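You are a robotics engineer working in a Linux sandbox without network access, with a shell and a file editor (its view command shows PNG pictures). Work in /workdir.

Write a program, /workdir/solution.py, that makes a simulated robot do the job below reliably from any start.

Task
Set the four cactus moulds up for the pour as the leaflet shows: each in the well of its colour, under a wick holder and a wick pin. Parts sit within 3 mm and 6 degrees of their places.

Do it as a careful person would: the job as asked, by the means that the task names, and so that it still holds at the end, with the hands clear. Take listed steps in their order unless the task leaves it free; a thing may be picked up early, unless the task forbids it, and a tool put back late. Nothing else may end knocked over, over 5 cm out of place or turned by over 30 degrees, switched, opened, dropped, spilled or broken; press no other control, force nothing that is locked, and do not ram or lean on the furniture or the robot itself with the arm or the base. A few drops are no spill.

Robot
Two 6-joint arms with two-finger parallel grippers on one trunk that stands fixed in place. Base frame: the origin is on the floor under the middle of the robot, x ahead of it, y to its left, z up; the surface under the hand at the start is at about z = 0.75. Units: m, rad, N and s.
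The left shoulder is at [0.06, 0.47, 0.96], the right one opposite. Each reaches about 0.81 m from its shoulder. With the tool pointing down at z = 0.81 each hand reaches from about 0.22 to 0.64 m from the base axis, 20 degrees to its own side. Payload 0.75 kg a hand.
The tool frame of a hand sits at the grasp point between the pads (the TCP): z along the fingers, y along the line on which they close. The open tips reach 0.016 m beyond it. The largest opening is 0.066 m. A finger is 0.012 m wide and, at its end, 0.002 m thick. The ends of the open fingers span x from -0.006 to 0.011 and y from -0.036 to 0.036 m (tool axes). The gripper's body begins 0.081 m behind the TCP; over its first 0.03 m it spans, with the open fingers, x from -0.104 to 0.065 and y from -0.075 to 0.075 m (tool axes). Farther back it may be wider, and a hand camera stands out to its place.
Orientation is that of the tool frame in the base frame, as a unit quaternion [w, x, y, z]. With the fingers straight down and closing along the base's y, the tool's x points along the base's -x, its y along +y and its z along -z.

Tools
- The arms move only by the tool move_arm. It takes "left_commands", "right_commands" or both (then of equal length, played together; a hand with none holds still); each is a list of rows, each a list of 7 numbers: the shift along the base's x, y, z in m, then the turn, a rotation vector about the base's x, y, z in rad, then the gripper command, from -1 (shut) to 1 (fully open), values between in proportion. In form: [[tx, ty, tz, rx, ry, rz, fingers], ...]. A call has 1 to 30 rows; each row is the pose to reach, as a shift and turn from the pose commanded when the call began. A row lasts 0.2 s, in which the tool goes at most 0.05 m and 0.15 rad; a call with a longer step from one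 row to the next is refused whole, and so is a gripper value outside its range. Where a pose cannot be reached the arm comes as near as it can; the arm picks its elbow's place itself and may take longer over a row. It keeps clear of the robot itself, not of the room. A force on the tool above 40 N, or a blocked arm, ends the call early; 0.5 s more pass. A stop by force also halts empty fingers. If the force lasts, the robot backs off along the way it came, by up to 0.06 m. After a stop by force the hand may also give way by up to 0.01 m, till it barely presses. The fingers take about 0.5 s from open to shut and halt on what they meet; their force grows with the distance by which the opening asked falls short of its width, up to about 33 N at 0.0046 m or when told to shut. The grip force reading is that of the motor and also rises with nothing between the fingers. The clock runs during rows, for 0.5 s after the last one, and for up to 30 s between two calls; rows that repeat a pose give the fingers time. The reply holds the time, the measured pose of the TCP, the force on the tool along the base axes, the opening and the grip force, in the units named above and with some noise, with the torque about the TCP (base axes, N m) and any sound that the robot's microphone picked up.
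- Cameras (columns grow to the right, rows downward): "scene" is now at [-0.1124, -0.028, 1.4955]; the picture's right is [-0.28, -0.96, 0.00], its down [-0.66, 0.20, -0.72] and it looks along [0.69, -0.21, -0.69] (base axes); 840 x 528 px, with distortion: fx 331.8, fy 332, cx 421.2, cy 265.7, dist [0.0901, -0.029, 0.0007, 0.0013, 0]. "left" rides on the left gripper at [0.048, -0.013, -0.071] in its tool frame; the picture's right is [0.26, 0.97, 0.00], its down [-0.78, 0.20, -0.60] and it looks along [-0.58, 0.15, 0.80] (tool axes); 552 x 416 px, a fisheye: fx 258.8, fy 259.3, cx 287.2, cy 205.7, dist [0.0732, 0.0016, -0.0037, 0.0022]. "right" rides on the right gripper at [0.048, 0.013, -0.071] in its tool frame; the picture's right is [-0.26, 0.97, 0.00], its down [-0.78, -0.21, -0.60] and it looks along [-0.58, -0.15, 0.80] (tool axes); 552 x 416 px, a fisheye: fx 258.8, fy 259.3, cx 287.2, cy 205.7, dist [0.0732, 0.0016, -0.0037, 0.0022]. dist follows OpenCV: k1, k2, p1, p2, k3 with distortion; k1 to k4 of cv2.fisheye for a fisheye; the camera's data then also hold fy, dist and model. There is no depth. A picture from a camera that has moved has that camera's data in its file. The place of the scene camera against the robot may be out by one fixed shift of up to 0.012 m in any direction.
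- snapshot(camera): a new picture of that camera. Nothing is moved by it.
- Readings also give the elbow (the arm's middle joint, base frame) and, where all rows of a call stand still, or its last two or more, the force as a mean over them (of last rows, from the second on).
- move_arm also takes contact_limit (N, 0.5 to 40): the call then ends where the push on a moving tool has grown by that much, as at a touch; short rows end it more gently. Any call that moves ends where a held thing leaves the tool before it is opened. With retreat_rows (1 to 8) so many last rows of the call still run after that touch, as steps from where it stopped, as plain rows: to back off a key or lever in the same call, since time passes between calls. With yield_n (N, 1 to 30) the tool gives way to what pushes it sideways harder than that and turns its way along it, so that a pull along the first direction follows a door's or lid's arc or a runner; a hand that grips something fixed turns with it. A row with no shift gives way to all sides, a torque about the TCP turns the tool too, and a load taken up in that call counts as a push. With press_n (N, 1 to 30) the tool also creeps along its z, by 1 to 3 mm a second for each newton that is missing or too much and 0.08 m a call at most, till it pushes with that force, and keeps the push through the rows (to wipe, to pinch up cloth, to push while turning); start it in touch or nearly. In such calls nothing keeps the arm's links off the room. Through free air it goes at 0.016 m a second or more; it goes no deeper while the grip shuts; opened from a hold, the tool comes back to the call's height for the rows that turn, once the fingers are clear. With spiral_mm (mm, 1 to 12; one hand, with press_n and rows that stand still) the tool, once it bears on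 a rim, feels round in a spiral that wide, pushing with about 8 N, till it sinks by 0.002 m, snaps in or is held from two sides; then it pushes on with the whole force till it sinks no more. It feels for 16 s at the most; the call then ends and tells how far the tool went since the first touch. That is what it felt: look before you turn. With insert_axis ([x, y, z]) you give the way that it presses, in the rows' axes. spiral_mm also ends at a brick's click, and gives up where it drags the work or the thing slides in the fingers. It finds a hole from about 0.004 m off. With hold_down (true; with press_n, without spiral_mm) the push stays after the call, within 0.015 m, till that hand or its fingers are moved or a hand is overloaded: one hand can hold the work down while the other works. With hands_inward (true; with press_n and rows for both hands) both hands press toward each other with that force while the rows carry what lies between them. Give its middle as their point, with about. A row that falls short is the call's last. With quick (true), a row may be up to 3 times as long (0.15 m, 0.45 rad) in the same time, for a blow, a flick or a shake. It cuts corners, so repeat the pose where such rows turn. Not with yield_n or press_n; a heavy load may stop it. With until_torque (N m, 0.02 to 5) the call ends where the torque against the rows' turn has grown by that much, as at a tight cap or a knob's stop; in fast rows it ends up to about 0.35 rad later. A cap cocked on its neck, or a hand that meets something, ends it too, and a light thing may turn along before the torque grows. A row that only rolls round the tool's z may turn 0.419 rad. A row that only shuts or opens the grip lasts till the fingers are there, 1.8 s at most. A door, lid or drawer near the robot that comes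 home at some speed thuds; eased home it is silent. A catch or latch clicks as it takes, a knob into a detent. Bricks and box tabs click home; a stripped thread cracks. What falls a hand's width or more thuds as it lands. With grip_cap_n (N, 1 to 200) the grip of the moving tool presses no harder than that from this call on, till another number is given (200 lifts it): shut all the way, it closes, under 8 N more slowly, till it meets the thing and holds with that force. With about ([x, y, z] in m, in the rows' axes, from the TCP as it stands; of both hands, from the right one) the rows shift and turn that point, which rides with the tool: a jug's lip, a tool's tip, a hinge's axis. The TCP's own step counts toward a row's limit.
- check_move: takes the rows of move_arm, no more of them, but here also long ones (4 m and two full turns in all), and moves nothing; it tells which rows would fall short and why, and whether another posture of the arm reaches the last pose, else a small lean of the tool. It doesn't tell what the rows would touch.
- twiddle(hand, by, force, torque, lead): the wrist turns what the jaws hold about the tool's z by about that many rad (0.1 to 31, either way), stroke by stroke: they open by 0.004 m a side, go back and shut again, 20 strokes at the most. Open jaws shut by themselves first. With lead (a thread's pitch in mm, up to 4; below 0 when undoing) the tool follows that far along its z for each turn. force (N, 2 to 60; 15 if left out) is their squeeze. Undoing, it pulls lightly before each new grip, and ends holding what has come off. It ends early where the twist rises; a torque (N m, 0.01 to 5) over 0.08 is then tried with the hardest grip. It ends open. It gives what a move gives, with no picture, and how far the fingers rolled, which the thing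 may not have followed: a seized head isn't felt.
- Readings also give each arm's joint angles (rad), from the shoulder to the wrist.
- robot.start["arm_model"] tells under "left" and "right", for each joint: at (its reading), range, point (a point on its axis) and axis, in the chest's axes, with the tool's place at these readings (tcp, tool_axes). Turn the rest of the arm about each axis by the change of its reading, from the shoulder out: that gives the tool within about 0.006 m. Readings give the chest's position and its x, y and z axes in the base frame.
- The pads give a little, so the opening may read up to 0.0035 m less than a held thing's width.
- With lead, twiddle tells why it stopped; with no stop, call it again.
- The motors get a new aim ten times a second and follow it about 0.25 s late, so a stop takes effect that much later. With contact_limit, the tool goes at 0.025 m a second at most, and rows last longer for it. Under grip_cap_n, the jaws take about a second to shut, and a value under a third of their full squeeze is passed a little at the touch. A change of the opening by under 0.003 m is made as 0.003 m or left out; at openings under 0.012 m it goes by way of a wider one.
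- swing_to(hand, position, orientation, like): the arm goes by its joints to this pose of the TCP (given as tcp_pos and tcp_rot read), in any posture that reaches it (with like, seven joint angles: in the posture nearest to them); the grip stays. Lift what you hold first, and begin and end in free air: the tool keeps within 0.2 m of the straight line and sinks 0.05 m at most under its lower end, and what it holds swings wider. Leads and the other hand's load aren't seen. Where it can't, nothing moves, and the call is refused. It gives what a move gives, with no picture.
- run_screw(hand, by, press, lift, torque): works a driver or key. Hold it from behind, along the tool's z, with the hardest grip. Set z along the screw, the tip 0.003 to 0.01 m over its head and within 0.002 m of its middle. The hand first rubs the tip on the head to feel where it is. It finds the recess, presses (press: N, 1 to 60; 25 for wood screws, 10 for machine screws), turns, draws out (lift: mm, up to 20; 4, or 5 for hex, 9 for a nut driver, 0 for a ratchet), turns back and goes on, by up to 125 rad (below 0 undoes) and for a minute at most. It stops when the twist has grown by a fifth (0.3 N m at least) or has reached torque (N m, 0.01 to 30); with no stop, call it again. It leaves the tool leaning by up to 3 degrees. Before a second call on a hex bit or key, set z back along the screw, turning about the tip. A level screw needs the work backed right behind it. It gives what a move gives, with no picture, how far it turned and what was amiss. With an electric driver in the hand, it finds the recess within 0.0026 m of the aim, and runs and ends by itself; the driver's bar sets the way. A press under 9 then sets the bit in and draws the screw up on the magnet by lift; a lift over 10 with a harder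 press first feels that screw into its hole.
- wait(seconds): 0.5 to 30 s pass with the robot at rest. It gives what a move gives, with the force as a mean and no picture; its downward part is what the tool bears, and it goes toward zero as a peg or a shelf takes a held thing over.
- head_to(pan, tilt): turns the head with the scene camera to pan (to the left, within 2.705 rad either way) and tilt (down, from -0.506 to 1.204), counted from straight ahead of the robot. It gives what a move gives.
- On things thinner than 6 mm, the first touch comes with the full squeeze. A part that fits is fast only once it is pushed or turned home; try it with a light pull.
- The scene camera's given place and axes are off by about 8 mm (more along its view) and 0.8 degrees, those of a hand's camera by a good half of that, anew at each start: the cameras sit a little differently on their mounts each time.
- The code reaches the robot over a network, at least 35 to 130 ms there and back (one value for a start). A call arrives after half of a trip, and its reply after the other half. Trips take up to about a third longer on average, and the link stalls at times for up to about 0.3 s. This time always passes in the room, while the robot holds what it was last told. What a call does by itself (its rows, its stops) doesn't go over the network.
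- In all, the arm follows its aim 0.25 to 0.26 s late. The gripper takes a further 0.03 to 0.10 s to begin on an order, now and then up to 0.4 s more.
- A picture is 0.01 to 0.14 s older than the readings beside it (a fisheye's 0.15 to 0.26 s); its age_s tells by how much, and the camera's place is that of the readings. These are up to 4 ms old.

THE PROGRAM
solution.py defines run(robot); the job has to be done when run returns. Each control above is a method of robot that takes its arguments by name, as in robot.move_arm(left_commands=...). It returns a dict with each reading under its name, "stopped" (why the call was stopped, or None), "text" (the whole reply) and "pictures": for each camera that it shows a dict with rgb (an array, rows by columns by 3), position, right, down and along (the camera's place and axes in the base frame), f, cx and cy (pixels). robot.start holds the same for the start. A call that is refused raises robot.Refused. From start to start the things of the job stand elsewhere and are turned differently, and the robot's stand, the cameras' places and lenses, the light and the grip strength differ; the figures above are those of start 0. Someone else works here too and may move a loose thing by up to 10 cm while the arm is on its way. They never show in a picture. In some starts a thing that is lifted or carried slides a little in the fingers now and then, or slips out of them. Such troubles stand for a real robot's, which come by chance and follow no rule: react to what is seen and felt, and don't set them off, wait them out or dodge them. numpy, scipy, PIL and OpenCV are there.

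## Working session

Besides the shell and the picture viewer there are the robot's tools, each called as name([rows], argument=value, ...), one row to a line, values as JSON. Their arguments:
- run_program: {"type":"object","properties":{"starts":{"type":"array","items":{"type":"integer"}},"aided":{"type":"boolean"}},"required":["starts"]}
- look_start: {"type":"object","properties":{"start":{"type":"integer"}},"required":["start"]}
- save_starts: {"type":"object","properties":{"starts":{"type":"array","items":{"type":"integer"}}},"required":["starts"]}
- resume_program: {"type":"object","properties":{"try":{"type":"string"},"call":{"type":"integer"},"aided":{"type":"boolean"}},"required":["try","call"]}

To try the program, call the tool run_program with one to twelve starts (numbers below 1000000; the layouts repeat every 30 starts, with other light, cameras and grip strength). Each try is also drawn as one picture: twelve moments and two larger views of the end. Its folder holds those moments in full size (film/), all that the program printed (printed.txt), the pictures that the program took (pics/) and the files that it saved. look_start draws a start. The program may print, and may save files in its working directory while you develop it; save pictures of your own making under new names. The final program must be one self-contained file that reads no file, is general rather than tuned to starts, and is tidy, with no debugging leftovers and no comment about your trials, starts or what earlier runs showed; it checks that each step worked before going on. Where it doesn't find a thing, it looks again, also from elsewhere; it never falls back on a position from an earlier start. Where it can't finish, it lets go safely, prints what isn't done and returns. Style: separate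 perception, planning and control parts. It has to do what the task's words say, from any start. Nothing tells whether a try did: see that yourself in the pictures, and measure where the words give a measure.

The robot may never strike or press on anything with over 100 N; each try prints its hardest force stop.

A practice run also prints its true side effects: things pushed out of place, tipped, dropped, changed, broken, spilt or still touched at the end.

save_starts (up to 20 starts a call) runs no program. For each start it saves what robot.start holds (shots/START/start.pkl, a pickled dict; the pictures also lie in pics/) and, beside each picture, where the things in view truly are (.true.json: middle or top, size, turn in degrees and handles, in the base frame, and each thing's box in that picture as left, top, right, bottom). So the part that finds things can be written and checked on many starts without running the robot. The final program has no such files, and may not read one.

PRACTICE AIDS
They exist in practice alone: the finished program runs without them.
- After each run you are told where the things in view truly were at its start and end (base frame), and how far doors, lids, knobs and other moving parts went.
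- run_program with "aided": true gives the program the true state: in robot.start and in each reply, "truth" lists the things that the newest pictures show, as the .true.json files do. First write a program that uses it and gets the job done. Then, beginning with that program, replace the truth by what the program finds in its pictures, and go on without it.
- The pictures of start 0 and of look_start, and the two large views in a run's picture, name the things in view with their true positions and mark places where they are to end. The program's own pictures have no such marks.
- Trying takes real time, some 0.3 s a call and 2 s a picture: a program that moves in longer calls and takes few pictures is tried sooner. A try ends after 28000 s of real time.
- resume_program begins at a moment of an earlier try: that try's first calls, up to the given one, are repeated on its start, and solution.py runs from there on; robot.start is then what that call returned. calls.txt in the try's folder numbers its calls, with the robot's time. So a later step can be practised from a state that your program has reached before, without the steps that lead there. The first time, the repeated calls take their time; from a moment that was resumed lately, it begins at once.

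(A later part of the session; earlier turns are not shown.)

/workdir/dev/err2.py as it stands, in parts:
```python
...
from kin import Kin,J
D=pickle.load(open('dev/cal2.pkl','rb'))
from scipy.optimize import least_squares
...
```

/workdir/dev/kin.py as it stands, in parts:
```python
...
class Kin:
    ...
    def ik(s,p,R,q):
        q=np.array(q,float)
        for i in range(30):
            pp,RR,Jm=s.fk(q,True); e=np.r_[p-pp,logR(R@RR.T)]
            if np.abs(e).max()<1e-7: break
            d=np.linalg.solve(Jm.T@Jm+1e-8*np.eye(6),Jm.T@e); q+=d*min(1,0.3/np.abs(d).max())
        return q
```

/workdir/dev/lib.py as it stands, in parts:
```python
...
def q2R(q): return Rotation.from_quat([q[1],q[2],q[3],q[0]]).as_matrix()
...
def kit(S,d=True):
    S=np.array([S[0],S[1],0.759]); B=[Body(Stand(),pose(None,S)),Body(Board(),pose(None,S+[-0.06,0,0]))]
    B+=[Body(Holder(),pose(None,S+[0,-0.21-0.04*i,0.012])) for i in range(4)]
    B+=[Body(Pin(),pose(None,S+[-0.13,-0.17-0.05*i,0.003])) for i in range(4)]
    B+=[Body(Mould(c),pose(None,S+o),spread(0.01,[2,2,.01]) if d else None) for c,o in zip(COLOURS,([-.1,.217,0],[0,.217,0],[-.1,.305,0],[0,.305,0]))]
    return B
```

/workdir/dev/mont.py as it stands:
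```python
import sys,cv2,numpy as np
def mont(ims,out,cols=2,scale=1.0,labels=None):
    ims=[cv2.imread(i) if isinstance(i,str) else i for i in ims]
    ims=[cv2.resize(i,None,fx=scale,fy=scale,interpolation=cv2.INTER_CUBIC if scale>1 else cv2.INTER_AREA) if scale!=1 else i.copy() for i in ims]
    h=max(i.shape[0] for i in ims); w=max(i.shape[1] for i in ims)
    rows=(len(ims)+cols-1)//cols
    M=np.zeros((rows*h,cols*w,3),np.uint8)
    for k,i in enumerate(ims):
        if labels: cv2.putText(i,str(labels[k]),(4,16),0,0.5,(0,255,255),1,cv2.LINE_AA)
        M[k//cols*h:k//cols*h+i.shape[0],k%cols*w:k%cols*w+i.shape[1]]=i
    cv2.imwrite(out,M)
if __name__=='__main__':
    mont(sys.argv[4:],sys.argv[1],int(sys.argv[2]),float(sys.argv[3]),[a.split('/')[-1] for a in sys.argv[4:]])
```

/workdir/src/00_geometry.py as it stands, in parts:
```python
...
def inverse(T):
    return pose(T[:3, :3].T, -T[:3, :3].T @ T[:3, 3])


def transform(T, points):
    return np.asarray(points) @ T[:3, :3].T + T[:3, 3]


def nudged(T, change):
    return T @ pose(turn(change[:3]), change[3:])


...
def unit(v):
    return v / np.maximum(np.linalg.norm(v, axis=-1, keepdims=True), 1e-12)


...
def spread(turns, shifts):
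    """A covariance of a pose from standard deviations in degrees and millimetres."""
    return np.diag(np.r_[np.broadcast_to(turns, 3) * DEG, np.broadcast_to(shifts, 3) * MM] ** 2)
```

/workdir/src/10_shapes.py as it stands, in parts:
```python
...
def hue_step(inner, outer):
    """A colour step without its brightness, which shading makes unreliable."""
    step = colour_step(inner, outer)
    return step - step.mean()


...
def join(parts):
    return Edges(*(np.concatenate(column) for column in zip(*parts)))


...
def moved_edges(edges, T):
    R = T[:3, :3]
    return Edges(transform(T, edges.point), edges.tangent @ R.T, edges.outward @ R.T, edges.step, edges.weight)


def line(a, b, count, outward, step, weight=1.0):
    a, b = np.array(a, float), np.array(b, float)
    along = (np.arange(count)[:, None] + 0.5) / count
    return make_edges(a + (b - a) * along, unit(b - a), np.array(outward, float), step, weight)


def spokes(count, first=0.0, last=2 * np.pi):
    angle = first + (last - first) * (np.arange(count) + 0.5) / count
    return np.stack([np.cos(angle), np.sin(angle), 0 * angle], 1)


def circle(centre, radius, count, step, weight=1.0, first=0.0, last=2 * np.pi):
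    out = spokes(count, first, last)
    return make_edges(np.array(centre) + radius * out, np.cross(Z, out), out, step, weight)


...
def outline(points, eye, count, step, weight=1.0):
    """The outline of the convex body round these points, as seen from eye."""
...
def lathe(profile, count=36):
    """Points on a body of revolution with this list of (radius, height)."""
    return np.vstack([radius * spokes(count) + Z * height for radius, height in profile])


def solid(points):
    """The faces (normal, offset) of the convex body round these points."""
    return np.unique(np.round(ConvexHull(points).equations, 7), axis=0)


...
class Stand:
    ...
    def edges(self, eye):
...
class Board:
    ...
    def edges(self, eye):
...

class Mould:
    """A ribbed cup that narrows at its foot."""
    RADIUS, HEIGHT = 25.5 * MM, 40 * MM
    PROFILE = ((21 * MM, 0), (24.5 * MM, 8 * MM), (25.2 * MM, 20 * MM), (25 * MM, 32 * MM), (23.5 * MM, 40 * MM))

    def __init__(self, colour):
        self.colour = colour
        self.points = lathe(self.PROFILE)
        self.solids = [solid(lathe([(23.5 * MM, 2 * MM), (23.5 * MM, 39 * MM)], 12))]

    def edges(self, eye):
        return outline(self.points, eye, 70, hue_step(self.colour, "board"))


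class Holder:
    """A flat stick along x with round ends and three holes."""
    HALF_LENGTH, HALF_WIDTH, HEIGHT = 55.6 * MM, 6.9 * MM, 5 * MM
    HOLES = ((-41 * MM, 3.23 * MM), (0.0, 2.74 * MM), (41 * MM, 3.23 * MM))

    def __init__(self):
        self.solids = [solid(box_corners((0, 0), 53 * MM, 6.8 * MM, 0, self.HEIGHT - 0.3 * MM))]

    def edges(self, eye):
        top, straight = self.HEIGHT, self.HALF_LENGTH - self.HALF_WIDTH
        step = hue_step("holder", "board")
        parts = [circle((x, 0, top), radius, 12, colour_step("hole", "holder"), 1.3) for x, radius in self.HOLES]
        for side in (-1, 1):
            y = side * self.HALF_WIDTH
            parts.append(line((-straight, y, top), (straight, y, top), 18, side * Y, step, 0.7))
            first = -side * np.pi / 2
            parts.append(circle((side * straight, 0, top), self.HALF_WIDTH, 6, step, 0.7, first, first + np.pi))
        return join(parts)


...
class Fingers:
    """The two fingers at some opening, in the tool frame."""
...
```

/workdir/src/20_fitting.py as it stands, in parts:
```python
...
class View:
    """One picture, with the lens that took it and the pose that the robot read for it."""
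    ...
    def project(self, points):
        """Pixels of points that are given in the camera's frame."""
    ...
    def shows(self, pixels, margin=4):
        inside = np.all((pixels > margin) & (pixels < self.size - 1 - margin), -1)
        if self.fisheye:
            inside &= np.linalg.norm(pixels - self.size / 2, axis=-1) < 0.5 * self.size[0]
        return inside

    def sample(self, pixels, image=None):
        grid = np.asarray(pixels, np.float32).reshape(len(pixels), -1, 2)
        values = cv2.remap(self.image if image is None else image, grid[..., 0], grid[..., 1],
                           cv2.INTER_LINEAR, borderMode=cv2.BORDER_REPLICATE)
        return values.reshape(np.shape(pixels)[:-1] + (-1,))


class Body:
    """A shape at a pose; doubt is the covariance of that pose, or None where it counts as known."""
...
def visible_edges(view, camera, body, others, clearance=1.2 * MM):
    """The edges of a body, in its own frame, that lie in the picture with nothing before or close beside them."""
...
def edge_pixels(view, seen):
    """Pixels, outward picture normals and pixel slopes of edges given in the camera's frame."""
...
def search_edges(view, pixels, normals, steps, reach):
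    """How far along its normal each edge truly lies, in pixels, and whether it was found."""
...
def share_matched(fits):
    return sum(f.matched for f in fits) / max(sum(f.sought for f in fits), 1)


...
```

```bash
cd /workdir; sed -n '/^def run/,$p' runs/005_start0/solution.py; cat > dev/fr1.py <<'E'
exec(open('/workdir/dev/lib.py').read())
from kin import Kin,J
L=pickle.load(open('runs/005_start0/log.pkl','rb'))
st=pickle.load(open('shots/0/start.pkl','rb')); K=Kin(st['arm_model']['right'])
np.set_printoptions(precision=1)
for e in L:
    if 'P' in e and 'right_tcp_pos' in e:
        q0=np.array(e['right_joint angles'])[J]
        q=K.ik(np.array(e['right_tcp_pos']),q2R(e['right_tcp_rot']),q0); qc=K.ik(e['P'],e['R'],q0)
        print(e['tag'],e['t'],'q',q*1e3,'e',(q-qc)*1e3)
E
python3 dev/fr1.py | head -120
```

```text
def run(robot):
    c=Ctl(robot)
    T={}
    for t in robot.start['truth']: T.setdefault(t['name'],[]).append(np.array(t['centre']))
    S=T['mould stand'][0]
    c.log.append({'tag':'start','arm_model':robot.start['arm_model']})
    h='right'
    P=np.array([S[0],S[1]-0.06,0.89]); R=DOWN.copy()
    c.last=robot.swing_to(hand=h,position=list(P),orientation=[0,0,1,0]); c.rec('swing',c.last)
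    c.log[-1].update(P=P.copy(),R=R.copy())
    def mv(d,rv=(0,0,0),tag='',snap=True,**kw):
        nonlocal P,R
        c.rel(h,d,rv,**kw); P=P+np.array(d); R=Rot.from_rotvec(rv).as_matrix()@R
        c.log[-1].update(P=P.copy(),R=R.copy(),tag=tag)
        if snap:
            c.last=robot.wait(seconds=0.5); c.rec(tag+' wait',c.last); c.log[-1].update(P=P.copy(),R=R.copy())
            c.snap(h,tag); c.log[-1].update(P=P.copy(),R=R.copy())
    mv([0,0,0],tag='still')
    for ax in range(3):
        e=np.eye(3)[ax]
        for d in (0.03,-0.03,-0.03,0.03):
            mv(e*d,tag=f'big{ax}')
    c.last=robot.wait(seconds=5); c.rec('wait5',c.last); c.log[-1].update(P=P.copy(),R=R.copy())
    for ax in range(3):
        e=np.eye(3)[ax]
        for d in [0.002]*6+[-0.002]*12+[0.002]*6:
            mv(e*d,tag=f'small{ax}',snap=(ax!=1))
    for ax in range(3):
        e=np.eye(3)[ax]
        for d in (0.1,-0.1,-0.1,0.1):
            mv([0,0,0],e*d,tag=f'rot{ax}')
    for ax in range(3):
        e=np.eye(3)[ax]
        for sg in (1,-1):
            mv(e*0.02*sg,tag='away',snap=False)
            rows=[[*(-e*0.02*sg+np.array([0,0,a])+np.array([a,0,0])*0+np.array([0,0,0])),0,0,0,1] for a in (0.012,-0.010,0.008,-0.007,0.006,-0.005,0.004,-0.003,0.002,-0.001,0,0)]
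            c.last=robot.move_arm(right_commands=[[float(x) for x in r] for r in rows]); P=P-e*0.02*sg
            c.rec('dither',c.last); c.log[-1].update(P=P.copy(),R=R.copy())
    c.save()
swing 1.5 q [ 763.4  580.7 1346.8   -1.7 1249.9  767.3] e [-0.3 32.6  0.8 -2.2  1.9  4.5]
still 2.5 q [ 762.8  579.2 1349.2   -0.2 1247.7  768.2] e [-0.9 31.1  3.1 -0.7 -0.3  5.3]
still wait 3.5 q [ 763.   578.8 1349.4   -0.2 1247.8  768.3] e [-0.8 30.7  3.4 -0.7 -0.2  5.5]
big0 4.6 q [ 724.2  628.2 1229.3   -0.5 1301.5  729.7] e [ 0.9  1.8 20.5 -1.  -5.3  7.2]
big0 wait 5.7 q [ 724.8  627.5 1230.2   -1.9 1299.9  730.6] e [ 1.4  1.1 21.4 -2.4 -7.   8.1]
big0 6.7 q [ 770.   578.5 1351.8   -0.1 1245.8  765.4] e [ 6.3 30.4  5.7 -0.6 -2.2  2.5]
big0 wait 7.8 q [ 769.9  578.3 1352.2   -0.1 1245.6  765.2] e [ 6.2 30.2  6.2 -0.6 -2.4  2.4]
big0 8.8 q [ 812.2  510.6 1466.8   -1.6 1198.7  808.1] e [ 4.3 32.2  1.8 -2.1 -0.   1.1]
big0 wait 9.9 q [ 812.2  510.2 1467.5   -1.6 1198.4  808.1] e [ 4.3 31.8  2.6 -2.1 -0.4  1.1]
big0 10.9 q [ 763.2  547.  1373.8   -1.3 1236.8  768.9] e [ -0.6  -1.1  27.8  -1.8 -11.2   6. ]
big0 wait 12.0 q [ 763.1  545.5 1376.1   -1.2 1233.2  768.8] e [ -0.6  -2.7  30.1  -1.8 -14.7   6. ]
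big1 13.1 q [ 811.1  626.  1240.2   -0.6 1291.5  804.5] e [  5.1   2.8  25.6  -1.1 -12.9  -0.6]
big1 wait 14.1 q [ 810.9  626.1 1239.6   -0.6 1291.9  804.4] e [  4.9   2.9  25.1  -1.1 -12.4  -0.8]
big1 15.2 q [ 764.4  580.1 1349.6   -1.6 1244.9  768.3] e [ 0.7 32.   3.6 -2.1 -3.1  5.4]
big1 wait 16.3 q [ 764.4  579.7 1350.5   -1.6 1244.5  768.3] e [ 0.7 31.5  4.4 -2.1 -3.5  5.4]
big1 17.3 q [ 720.4  515.5 1458.4   -1.8 1202.1  722.4] e [ 2.7 34.  -1.4 -2.3  1.2  5.6]
big1 wait 18.4 q [ 720.4  514.9 1459.1   -1.8 1202.   722.4] e [ 2.7 33.4 -0.7 -2.3  1.2  5.5]
big1 19.4 q [ 768.2  554.2 1363.5   -1.3 1240.   763.9] e [ 4.4  6.  17.5 -1.8 -8.   1. ]
big1 wait 20.5 q [ 768.   554.8 1362.1   -1.3 1240.8  763.8] e [ 4.3  6.6 16.1 -1.8 -7.2  0.9]
big2 21.6 q [ 767.6  551.5 1311.1   -1.8 1323.3  763.4] e [ 3.9 33.7 17.6 -2.3 -7.4  0.5]
big2 wait 22.6 q [ 766.9  550.8 1310.6   -0.4 1323.1  762.3] e [ 3.2 32.9 17.1 -0.9 -7.6 -0.6]
big2 23.7 q [ 765.2  553.8 1352.1   -1.1 1243.3  762.8] e [ 1.4  5.6  6.1 -1.7 -4.7 -0. ]
big2 wait 24.7 q [ 765.   553.4 1353.8   -1.1 1241.9  762.7] e [ 1.3  5.3  7.8 -1.7 -6.  -0.2]
big2 25.8 q [ 764.1  587.3 1399.2   -1.2 1162.7  763.9] e [ 0.4  1.4 12.5 -1.7 -6.8  1.1]
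big2 wait 26.9 q [ 764.7  588.2 1398.8   -2.7 1163.6  765.1] e [ 1.   2.2 12.  -3.3 -5.8  2.3]
big2 27.9 q [ 763.8  581.5 1369.3   -2.  1235.1  763.8] e [  0.1  33.4  23.3  -2.5 -12.9   0.9]
big2 wait 29.0 q [ 763.1  580.6 1369.    -0.5 1234.9  762.6] e [ -0.7  32.5  23.   -1.  -13.1  -0.3]
wait5 34.6 q [ 763.2  578.1 1364.6   -0.5 1241.9  762.7] e [-0.5 29.9 18.6 -1.  -6.1 -0.2]
small0 35.6 q [ 759.6  577.5 1355.7   -0.5 1245.6  759. ] e [-1.4 24.5 18.2 -1.  -6.  -1. ]
small0 wait 36.7 q [ 760.   576.9 1355.8   -1.9 1244.8  759.9] e [-1.  23.8 18.3 -2.4 -6.8 -0.1]
small0 37.7 q [ 758.   576.5 1347.    -0.4 1249.7  757.5] e [-0.1 18.5 18.1 -0.9 -5.5  0.2]
small0 wait 38.8 q [ 757.9  576.9 1345.3   -0.4 1251.   757.3] e [-0.2 18.9 16.4 -0.9 -4.2  0. ]
small0 39.9 q [ 755.3  578.4 1334.9   -0.4 1257.2  754.7] e [-0.1 15.4 14.7 -0.9 -1.7  0.2]
small0 wait 40.9 q [ 756.   577.7 1333.5   -1.8 1257.7  755.8] e [ 0.6 14.7 13.3 -2.3 -1.2  1.3]
small0 42.0 q [ 754.   577.6 1328.7   -0.2 1258.4  753.4] e [ 1.4  9.5 17.3 -0.7 -4.2  1.6]
small0 wait 43.0 q [ 753.9  578.2 1327.3   -0.2 1259.2  753.3] e [ 1.3 10.1 15.9 -0.7 -3.4  1.5]
small0 44.1 q [ 750.9  578.4 1320.6   -0.2 1263.   750.3] e [ 1.1  5.3 18.  -0.7 -3.4  1.3]
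small0 wait 45.2 q [ 750.9  578.8 1319.6   -0.2 1263.6  750.3] e [ 1.1  5.6 17.  -0.7 -2.8  1.3]
small0 46.2 q [ 748.2  584.  1311.    -0.3 1266.9  747.6] e [ 1.1  5.8 17.4 -0.8 -3.3  1.3]
small0 wait 47.3 q [ 748.1  584.3 1309.1   -0.3 1268.5  747.5] e [ 0.9  6.1 15.5 -0.8 -1.7  1.2]
small0 48.3 q [ 748.1  584.3 1309.1   -0.3 1268.5  747.5] e [-1.8 11.2  6.5 -0.8  2.1 -1.5]
small0 wait 49.4 q [ 748.1  584.3 1309.1   -0.3 1268.5  747.5] e [-1.8 11.2  6.5 -0.8  2.1 -1.5]
small0 50.5 q [ 750.8  584.4 1309.    -0.2 1268.6  750.1] e [-1.8 16.3 -2.5 -0.7  5.9 -1.6]
small0 wait 51.5 q [ 751.1  584.  1310.    -0.2 1267.9  748.4] e [-1.6 15.9 -1.4 -0.7  5.3 -3.3]
small0 52.6 q [ 753.4  583.2 1319.     1.1 1266.9  750.4] e [-2.  20.2 -1.3  0.5  8.  -4.1]
small0 wait 53.6 q [ 754.5  582.8 1320.1   -1.9 1266.1  752.4] e [-0.8 19.7 -0.2 -2.4  7.2 -2.1]
small0 54.7 q [ 753.5  582.1 1329.8    1.  1260.   752.4] e [-4.7 24.1  0.9  0.5  4.8 -4.8]
small0 wait 55.8 q [ 754.3  582.6 1329.2   -0.5 1261.4  753.8] e [-3.8 24.6  0.3 -1.   6.2 -3.5]
small0 56.8 q [ 757.4  582.4 1336.4   -0.5 1257.3  756.9] e [-3.5 29.4 -1.1 -1.   5.7 -3.2]
small0 wait 57.9 q [ 758.3  582.3 1336.3   -0.4 1257.5  757.7] e [-2.7 29.2 -1.2 -1.   5.9 -2.3]
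small0 58.9 q [ 761.5  581.2 1340.3   -0.3 1254.6  760.9] e [-2.2 33.1 -5.7 -0.9  6.6 -1.9]
small0 wait 60.0 q [ 761.5  580.7 1341.2   -0.3 1254.2  760.9] e [-2.2 32.6 -4.9 -0.9  6.2 -1.9]
small0 61.0 q [ 764.   579.7 1348.5   -0.4 1253.6  763.5] e [-2.5 36.4 -6.  -0.9  9.1 -2.2]
small0 wait 62.1 q [ 764.2  579.3 1348.8   -0.4 1253.6  763.6] e [-2.4 36.1 -5.7 -0.9  9.2 -2.1]
small0 63.1 q [ 767.7  572.9 1361.5   -0.2 1247.3  767. ] e [-1.7 34.5 -1.3 -0.7  6.4 -1.5]
small0 wait 64.2 q [ 768.2  572.7 1361.4   -0.2 1247.6  767.6] e [-1.2 34.3 -1.4 -0.7  6.6 -0.9]
small0 65.3 q [ 771.1  571.2 1366.6   -0.1 1243.9  770.4] e [-1.2 37.6 -4.5 -0.6  6.5 -1. ]
small0 wait 66.3 q [ 771.1  570.6 1367.3   -0.1 1243.8  770.4] e [-1.2 37.  -3.8 -0.6  6.4 -1. ]
small0 67.4 q [ 774.9  564.  1377.     0.1 1240.6  774.2] e [-0.2 35.2 -2.3 -0.4  6.6 -0. ]
small0 wait 68.5 q [ 775.1  563.7 1377.3    0.1 1240.7  774.3] e [-0.1 34.9 -2.  -0.4  6.7  0.1]
small0 69.5 q [ 777.2  557.6 1388.6    0.2 1235.5  776.4] e [-0.8 33.6  1.2 -0.3  4.8 -0.7]
small0 wait 70.7 q [ 777.1  557.1 1388.8    0.2 1235.8  776.3] e [-1.  33.1  1.3 -0.4  5.2 -0.8]
small0 71.7 q [ 778.9  554.2 1392.9    0.3 1234.7  778.1] e [-2.  34.8 -2.6 -0.3  7.4 -1.9]
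small0 wait 72.8 q [ 778.9  553.6 1393.5    0.3 1234.6  778.1] e [-2.  34.2 -2.  -0.3  7.3 -1.9]
small0 73.8 q [ 779.1  553.7 1393.     0.3 1235.   778.3] e [ 1.1 29.6  5.6 -0.3  4.4  1.2]
small0 wait 74.9 q [ 778.5  552.8 1393.4    1.8 1234.1  777.2] e [ 0.5 28.8  5.9  1.2  3.5  0.1]
small0 76.0 q [ 777.6  551.9 1393.6    0.2 1233.4  776.8] e [ 2.5 23.1 14.3 -0.3 -0.6  2.6]
small0 wait 77.0 q [ 777.6  552.1 1392.5    0.2 1234.3  776.8] e [ 2.5 23.3 13.2 -0.3  0.3  2.6]
small0 78.1 q [ 775.   552.3 1391.4    1.6 1233.8  773.7] e [ 2.8 18.7 20.3  1.1 -3.6  2.4]
small0 wait 79.1 q [ 775.6  551.4 1391.8    0.2 1232.9  774.8] e [ 3.3 17.8 20.7 -0.3 -4.6  3.5]
small0 80.3 q [ 771.1  551.2 1385.3    1.6 1235.3  769.9] e [ 1.7 12.8 22.5  1.1 -5.6  1.4]
small0 wait 81.3 q [ 771.7  550.9 1385.1    0.1 1234.4  770.9] e [ 2.3 12.5 22.3 -0.4 -6.5  2.4]
small0 82.4 q [ 770.1  552.4 1372.6    0.2 1239.7  769.4] e [ 3.6  9.2 18.2 -0.4 -4.8  3.7]
small0 wait 83.5 q [ 770.   552.9 1371.1    0.2 1240.7  769.2] e [ 3.4  9.7 16.7 -0.4 -3.7  3.6]
small0 84.5 q [ 764.6  555.9 1363.1    0.1 1242.9  765.8] e [ 0.8  7.7 17.1 -0.4 -5.   3. ]
small0 wait 85.6 q [ 764.6  556.4 1361.     0.1 1244.4  765.8] e [ 0.8  8.3 15.  -0.4 -3.5  3. ]
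small1 86.6 q [ 764.7  557.4 1357.3    0.1 1247.3  766. ] e [-1.9  4.5 19.4 -0.4 -4.2  0.2]
small1 87.6 q [ 766.2  562.9 1347.3    0.1 1251.7  765.5] e [-3.3  5.3 17.7 -0.4 -3.2 -3.2]
small1 88.6 q [ 769.6  568.7 1335.4    0.2 1257.8  768.8] e [-2.9  6.3 14.1 -0.3 -0.6 -2.8]
small1 89.6 q [ 771.6  574.7 1327.1    0.2 1260.1  770.9] e [-3.7  7.4 14.2 -0.3 -1.9 -3.6]
small1 90.5 q [ 777.1  578.9 1318.2    0.3 1264.8  774.3] e [-1.1  6.8 13.8 -0.2 -0.8 -3.1]
small1 91.5 q [ 778.8  582.8 1311.4    0.4 1267.7  778. ] e [-2.3  5.8 15.6 -0.1 -1.6 -2.2]
small1 92.5 q [ 778.9  583.  1311.     0.4 1267.9  778.1] e [ 0.7 10.9  6.6 -0.1  2.3  0.8]
small1 93.5 q [ 776.8  582.9 1311.5    0.4 1267.4  776. ] e [ 1.5 15.7 -1.4 -0.2  5.5  1.5]
small1 94.7 q [ 773.8  583.7 1314.5    0.3 1266.6  773.1] e [ 1.4 21.3 -6.8 -0.3  8.1  1.5]
small1 95.6 q [ 771.2  582.5 1328.8    3.  1262.   769.6] e [ 1.7 24.9 -0.9  2.5  7.1  0.9]
small1 96.6 q [ 769.5  580.7 1336.4    0.  1256.1  768.8] e [ 2.8 27.9 -1.4 -0.5  4.6  3. ]
small1 97.6 q [ 767.2  580.5 1341.5   -0.1 1254.   768.5] e [ 3.5 32.4 -4.5 -0.6  6.1  5.7]
small1 98.5 q [ 762.7  578.1 1351.3    1.1 1251.   763.6] e [ 1.9 34.6 -2.8  0.6  6.4  3.7]
small1 99.5 q [ 761.8  577.1 1355.5    1.1 1247.8  762.8] e [ 4.  38.3 -6.6  0.6  6.5  5.8]
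small1 100.5 q [ 756.4  571.4 1365.4    0.9 1243.5  757.4] e [ 1.6 37.2 -4.6  0.4  5.6  3.5]
small1 101.5 q [ 755.3  565.  1377.5    0.8 1237.9  754.3] e [ 3.5 35.3 -0.4  0.3  3.2  3.4]
small1 102.5 q [ 751.7  562.4 1381.5    0.6 1239.4  750.8] e [ 2.8 37.3 -4.2  0.   8.   2.8]
small1 103.4 q [ 746.9  556.7 1390.3    1.9 1234.8  745.6] e [ 1.1 36.1 -3.1  1.4  6.7  0.6]
small1 104.4 q [ 746.9  556.4 1390.     1.9 1235.4  745.6] e [-1.9 31.3  4.4  1.4  4.  -2.4]
small1 105.4 q [ 748.3  555.  1391.4    0.5 1234.   747.5] e [-3.5 25.4 13.5 -0.  -0.7 -3.5]
small1 106.5 q [ 751.2  555.3 1382.4    0.8 1236.9  750.2] e [-3.7 21.1 12.4  0.3 -1.  -3.8]
small1 107.5 q [ 756.2  556.6 1372.6   -0.4 1241.2  753.6] e [-1.7 17.8 10.5 -0.9 -0.  -3.4]
small1 108.5 q [ 758.2  556.1 1368.1    1.3 1242.   757.1] e [-2.6 12.6 14.   0.8 -2.6 -2.9]
small1 109.4 q [ 761.3  556.2 1359.7    0.  1246.   760.6] e [-2.5  8.1 13.7 -0.5 -2.  -2.3]
small2 110.4 q [ 761.3  556.8 1354.8    1.4 1254.6  760.2] e [-2.4 10.9 11.9  0.9  1.2 -2.7]
small2 wait 111.5 q [ 762.   556.4 1355.1   -0.  1253.2  761.3] e [-1.7 10.5 12.2 -0.6 -0.2 -1.5]
small2 112.5 q [ 761.5  557.9 1349.8    1.3 1261.3  760.4] e [-2.3 14.2 10.1  0.8  2.6 -2.5]
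small2 wait 113.6 q [ 761.6  558.5 1348.4    1.3 1262.1  760.5] e [-2.1 14.8  8.7  0.8  3.4 -2.4]
small2 114.7 q [ 762.5  558.1 1346.6   -0.2 1265.7  761.8] e [-1.2 16.6 10.2 -0.7  1.5 -1. ]
small2 wait 115.7 q [ 762.1  557.6 1346.7    1.4 1264.7  760.9] e [-1.7 16.2 10.2  0.8  0.5 -1.9]
small2 116.8 q [ 762.1  557.5 1346.6    1.4 1264.9  760.9] e [-1.7 18.2 13.4  0.8 -4.7 -1.9]
small2 wait 117.8 q [ 762.1  557.3 1346.3    1.4 1265.5  760.9] e [-1.7 18.  13.1  0.8 -4.1 -1.9]
small2 119.0 q [ 761.9  557.8 1344.8    1.2 1272.1  760.9] e [-1.8 20.6 14.9  0.7 -3.  -2. ]
small2 wait 120.1 q [ 762.1  556.2 1346.4    1.3 1269.2  761. ] e [-1.7 19.1 16.5  0.8 -5.8 -1.9]
small2 121.2 q [ 762.8  556.6 1341.9   -0.3 1277.5  762.2] e [-0.9 21.5 15.4 -0.8 -3.  -0.7]
small2 wait 122.2 q [ 762.2  556.3 1341.4    1.2 1277.   761.2] e [-1.5 21.2 14.9  0.7 -3.6 -1.7]
small2 123.3 q [ 762.1  556.  1340.2    1.2 1278.5  761. ] e [-1.7 18.8 10.3  0.7  3.4 -1.9]
small2 wait 124.3 q [ 762.1  556.3 1339.2    1.2 1279.1  761. ] e [-1.6 19.2  9.3  0.7  4.  -1.8]
small2 125.4 q [ 763.1  555.8 1339.3   -0.1 1275.3  762.4] e [-0.6 16.5  6.1 -0.7  5.6 -0.4]
small2 wait 126.5 q [ 763.2  556.  1338.9   -0.1 1275.4  762.6] e [-0.5 16.7  5.7 -0.7  5.8 -0.3]
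small2 127.5 q [ 762.2  556.9 1337.7    1.4 1271.6  761.1] e [-1.5 15.4  1.2  0.9  7.4 -1.8]
small2 wait 128.6 q [ 762.4  556.8 1338.3    1.4 1271.1  761.2] e [-1.4 15.3  1.8  0.9  6.9 -1.6]
small2 129.7 q [ 762.1  556.2 1343.4    1.5 1263.7  760.9] e [-1.7 12.6  3.7  1.   5.  -2. ]
small2 wait 130.7 q [ 762.1  556.  1344.6    1.5 1262.8  760.9] e [-1.7 12.3  4.8  1.   4.1 -2. ]Exception ignored on flushing sys.stdout:
BrokenPipeError: [Errno 32] Broken pipe
```

```bash
cd /workdir; cat > dev/mp0.py <<'E'
exec(open('/workdir/dev/lib.py').read())
D=pickle.load(open('dev/cal2.pkl','rb'))
def mkview(d):
    v=View.__new__(View); v.__dict__.update(d[7]); return v
ims=[];lab=[]
cands=[]
for i,d in enumerate(D):
    if d[6]<0.8: continue
    v=mkview(d); cam=d[5]; B=kit(d[9])
    for b in B[10:]:
        c=transform(inverse(cam),b.at[:3,3]+[0,0,0.02]); px=v.project(c); dist=np.linalg.norm(c)
        if not v.shows(px,45) or dist>0.24: continue
        F=Body(Fingers(0.066),d[4])
        e=visible_edges(v,cam,b,B+[F])
        if len(e.point)<62: continue
        el=np.degrees(np.arcsin((cam[2,3]-b.at[2,3]-0.02)/dist))
        cands.append((el,dist,i,b))
cands.sort(key=lambda c:c[0])
print(len(cands))
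for el,dist,i,b in cands[::max(1,len(cands)//12)][:12]:
    d=D[i]; v=mkview(d); cam=d[5]
    c=b.at[:3,3]+[0,0,0.02]; z=unit(c-cam[:3,3]); x=unit(np.cross(z,Z)); y=np.cross(z,x)
    g=(np.arange(400)-199.5)*0.2e-3
    P=c+g[None,:,None]*x+g[:,None,None]*y
    im=v.sample(v.project(transform(inverse(cam),P)),v.rgb)[...,::-1].copy()
    e=moved_edges(b.shape.edges(cam[:3,3]-b.at[:3,3]),b.at)
    r=e.point-cam[:3,3]; r=r/(r@z)[:,None]*dist
    for a in r: cv2.circle(im,(int(a@x/0.2e-3+200),int(a@y/0.2e-3+200)),1,(0,255,0),-1)
    ims.append(im); lab.append('%d el %d d %d'%(i,el,dist*1e3))
mont(ims,'v/a.png',4,1,lab)
E
python3 dev/mp0.py
```

```text
13
```

View /workdir/v/a.png

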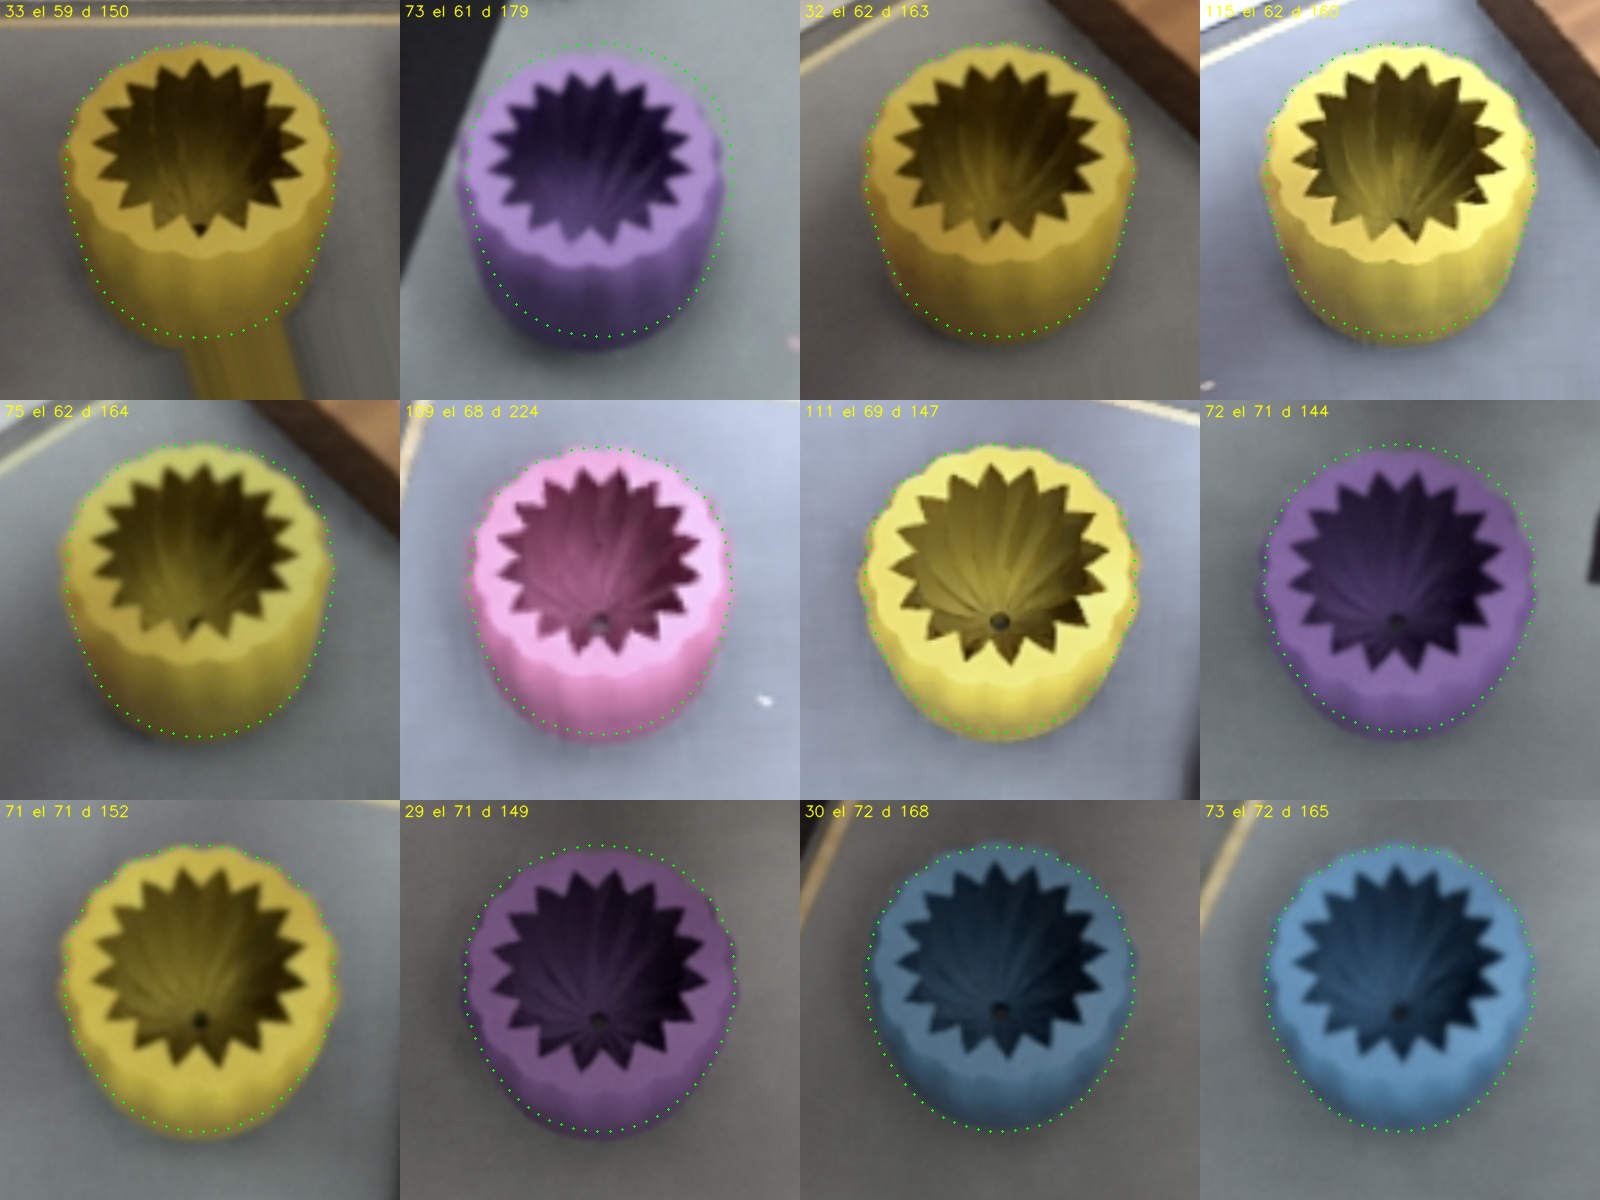

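```bash
cd /workdir; python3 - <<'E'
import re
s=open('src/10_shapes.py').read()
a=s.index('class Mould:'); b=s.index('class Holder:')
s=s[:a]+'''class Mould:
    """A ribbed barrel with a star-shaped mouth."""
    RADIUS, HEIGHT = 25.5 * MM, 40 * MM
    PROFILE = ((23.5 * MM, 0), (25 * MM, 10 * MM), (25.4 * MM, 22 * MM), (25 * MM, 33 * MM), (23.8 * MM, 40 * MM))
    POINTS, STAR = 16, (19.5 * MM, 14.8 * MM)

    def __init__(self, colour):
        self.colour = colour
        self.points = lathe(self.PROFILE)
        self.solids = [solid(lathe([(23.5 * MM, 2 * MM), (23.5 * MM, 39 * MM)], 12))]
        half = np.pi / self.POINTS
        corners = spokes(2 * self.POINTS, -half / 2, 2 * np.pi - half / 2) * np.tile(self.STAR, self.POINTS)[:, None]
        corners += Z * self.HEIGHT
        self.star = join([line(a + 0.2 * (b - a), a + 0.8 * (b - a), 2, unit(np.cross(b - a, Z)), np.full(3, 0.7))
                          for a, b in zip(corners, np.roll(corners, -1, 0))])

    def edges(self, eye):
        body = outline(self.points, eye, 70, hue_step(self.colour, "board"), 0.6)
        return join([body, self.star]) if unit(eye - Z * self.HEIGHT)[2] > 0.3 else body


'''+s[b:]
open('src/10_shapes.py','w').write(s)
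E
cat > dev/mp1.py <<'E'
exec(open('/workdir/dev/lib.py').read())
D=pickle.load(open('dev/cal2.pkl','rb'))
def mkview(d):
    v=View.__new__(View); v.__dict__.update(d[7]); return v
H=[0,8,20,32,40]
x=np.array([23.5,25,25.4,25,23.8,19.5,14.8,40.])
def setp(x):
    Mould.PROFILE=tuple((r*MM,h*MM*x[7]/40) for r,h in zip(x[:5],H)); Mould.STAR=(x[5]*MM,x[6]*MM); Mould.HEIGHT=x[7]*MM
setp(x)
E=[d for d in D if d[1]=='left' and d[6]>0.7]
# phase
for ph in (0,5.6,11.25,16.9):
    m=0;n=0
    for d in E[:14]:
        v=mkview(d); B=kit(d[9],False); F=Body(Fingers(0.066),d[4])
        for b in B[10:]: b.at=nudged(b.at,[0,0,ph*DEG,0,0,0])
        r=fit(v,d[5],spread(.3,.5),B,[F],None,(2,1.5)); m+=sum(f.matched for f in r.bodies[10:]); n+=sum(f.sought for f in r.bodies[10:])
    print(ph,m,n)
pickle.dump(0,open('/tmp/x','wb'))
E
python3 dev/mp1.py
```

```text
0 2781 3416
5.6 1610 3419
11.25 1289 3415
16.9 1625 3417
```

```bash
cd /workdir; cat > dev/mp2.py <<'E'
exec(open('/workdir/dev/lib.py').read())
D=pickle.load(open('dev/cal2.pkl','rb'))
def mkview(d):
    v=View.__new__(View); v.__dict__.update(d[7]); return v
H=[0,8,20,32,40]
x=np.array([23.5,25,25.4,25,23.8,19.5,14.8,40.])
def setp(x):
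    Mould.PROFILE=tuple((r*MM,h*MM*x[7]/40) for r,h in zip(x[:5],H)); Mould.STAR=(x[5]*MM,x[6]*MM); Mould.HEIGHT=x[7]*MM
E=[d for d in D if d[6]>0.6 and (d[1]=='left' or d[4][1,3]-d[9][1]>0.03)]
cams=[d[5] for d in E]
for it in range(6):
    setp(x); A=[];b_=[];sh=[]
    shapes=[]
    for k in range(8):
        y=x.copy(); y[k]+=0.05; setp(y); shapes.append(Mould('blue'))
    setp(x)
    for i,d in enumerate(E):
        v=mkview(d); B=kit(d[9],False); F=Body(Fingers(0.066),cams[i]@inverse(d[8]))
        r=fit(v,d[5],spread(1,3),B,[F],{'camera':cams[i]},(3,2,1.5)); cams[i]=cam=r.camera; sh.append(share_matched(r.bodies[10:]))
        for b in B[10:]:
            rel=inverse(cam)@b.at; eye=transform(inverse(b.at),cam[:3,3])
            e=visible_edges(v,cam,b,B+[F])
            if len(e.point)<10: continue
            px,n,_=edge_pixels(v,moved_edges(e,rel)); o,f=search_edges(v,px,n,e.step,2.5)
            al=b.shape.edges(eye); idx=np.argmin(np.linalg.norm(e.point[:,None]-al.point[None],axis=2),1)
            Jc=[]
            for s in shapes:
                e2=s.edges(eye)
                Jc.append(np.sum((v.project(transform(rel,e2.point[idx]))-px)*n,1)/0.05 if len(e2.point)==len(al.point) else 0*o)
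            Jc=np.array(Jc).T; A.append(Jc[f]); b_.append(o[f])
    A=np.vstack(A); b_=np.concatenate(b_); ok=np.abs(A).max(1)<6; A=A[ok]; b_=b_[ok]; dx=np.zeros(8)
    for k in range(5):
        w=1/(1+((b_-A@dx)/0.7)**2)**2; dx=np.linalg.solve(A.T@(A*w[:,None])+np.eye(8)*30,A.T@(w*b_))
    x+=dx; print(x,len(b_),np.median(np.abs(b_)),np.mean(sh))
E
python3 dev/mp2.py
```

```text
[23.93 25.64 25.27 25.4  23.45 19.74 14.61 40.03] 16382 0.23232675220569693 0.7372167833043975
[24.1  25.54 25.27 25.35 23.16 19.87 14.53 40.06] 16059 0.20913446210276496 0.8142042547983019
[24.1  25.51 25.27 25.35 23.09 19.93 14.5  40.09] 15895 0.18690200672590618 0.8148318366396989
[24.14 25.49 25.27 25.37 23.06 19.95 14.49 40.12] 16200 0.1880235111176406 0.8124520709545935
[24.14 25.48 25.27 25.37 23.06 19.96 14.48 40.14] 16043 0.18654790911268995 0.8108676877750667
[24.13 25.48 25.27 25.38 23.06 19.96 14.48 40.16] 16157 0.18803937191112283 0.811399301010483
```

```bash
cd /workdir; python3 - <<'E'
s=open('src/10_shapes.py').read()
s=s.replace("PROFILE = ((23.5 * MM, 0), (25 * MM, 10 * MM), (25.4 * MM, 22 * MM), (25 * MM, 33 * MM), (23.8 * MM, 40 * MM))","PROFILE = ((24.1 * MM, 0), (25.4 * MM, 7 * MM), (25.35 * MM, 32 * MM), (23.1 * MM, 40 * MM))").replace("(19.5 * MM, 14.8 * MM)","(20 * MM, 14.5 * MM)")
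open('src/10_shapes.py','w').write(s)
E
cat > dev/hz.py <<'E'
exec(open('/workdir/dev/lib.py').read())
D=pickle.load(open('dev/cal2.pkl','rb'))
def mkview(d):
    v=View.__new__(View); v.__dict__.update(d[7]); return v
ims=[];lab=[]
for i,k in [(1,2),(1,1),(2,0),(2,1),(44,2),(45,0),(85,2),(86,0),(86,1),(7,1)]:
    d=D[i]; v=mkview(d); cam=d[5]; b=kit(d[9])[2+k]
    gx=(np.arange(900)-449.5)*0.14e-3; gy=(np.arange(200)-99.5)*0.14e-3
    P=b.at[:3,3]+[0,0,0.005]+gx[None,:,None]*X-gy[:,None,None]*Y
    im=v.sample(v.project(transform(inverse(cam),P)),v.rgb)[...,::-1].copy()
    e=b.shape.edges(cam[:3,3]-b.at[:3,3])
    for a in e.point: cv2.circle(im,(int(a[0]/0.14e-3+450),int(-a[1]/0.14e-3+100)),1,(0,255,0),-1)
    ims.append(im); lab.append(str(((cam[:3,3]-b.at[:3,3])*1e3).round()))
mont(ims,'v/a.png',2,1,lab)
E
python3 dev/hz.py
```

```text
(no output)
```

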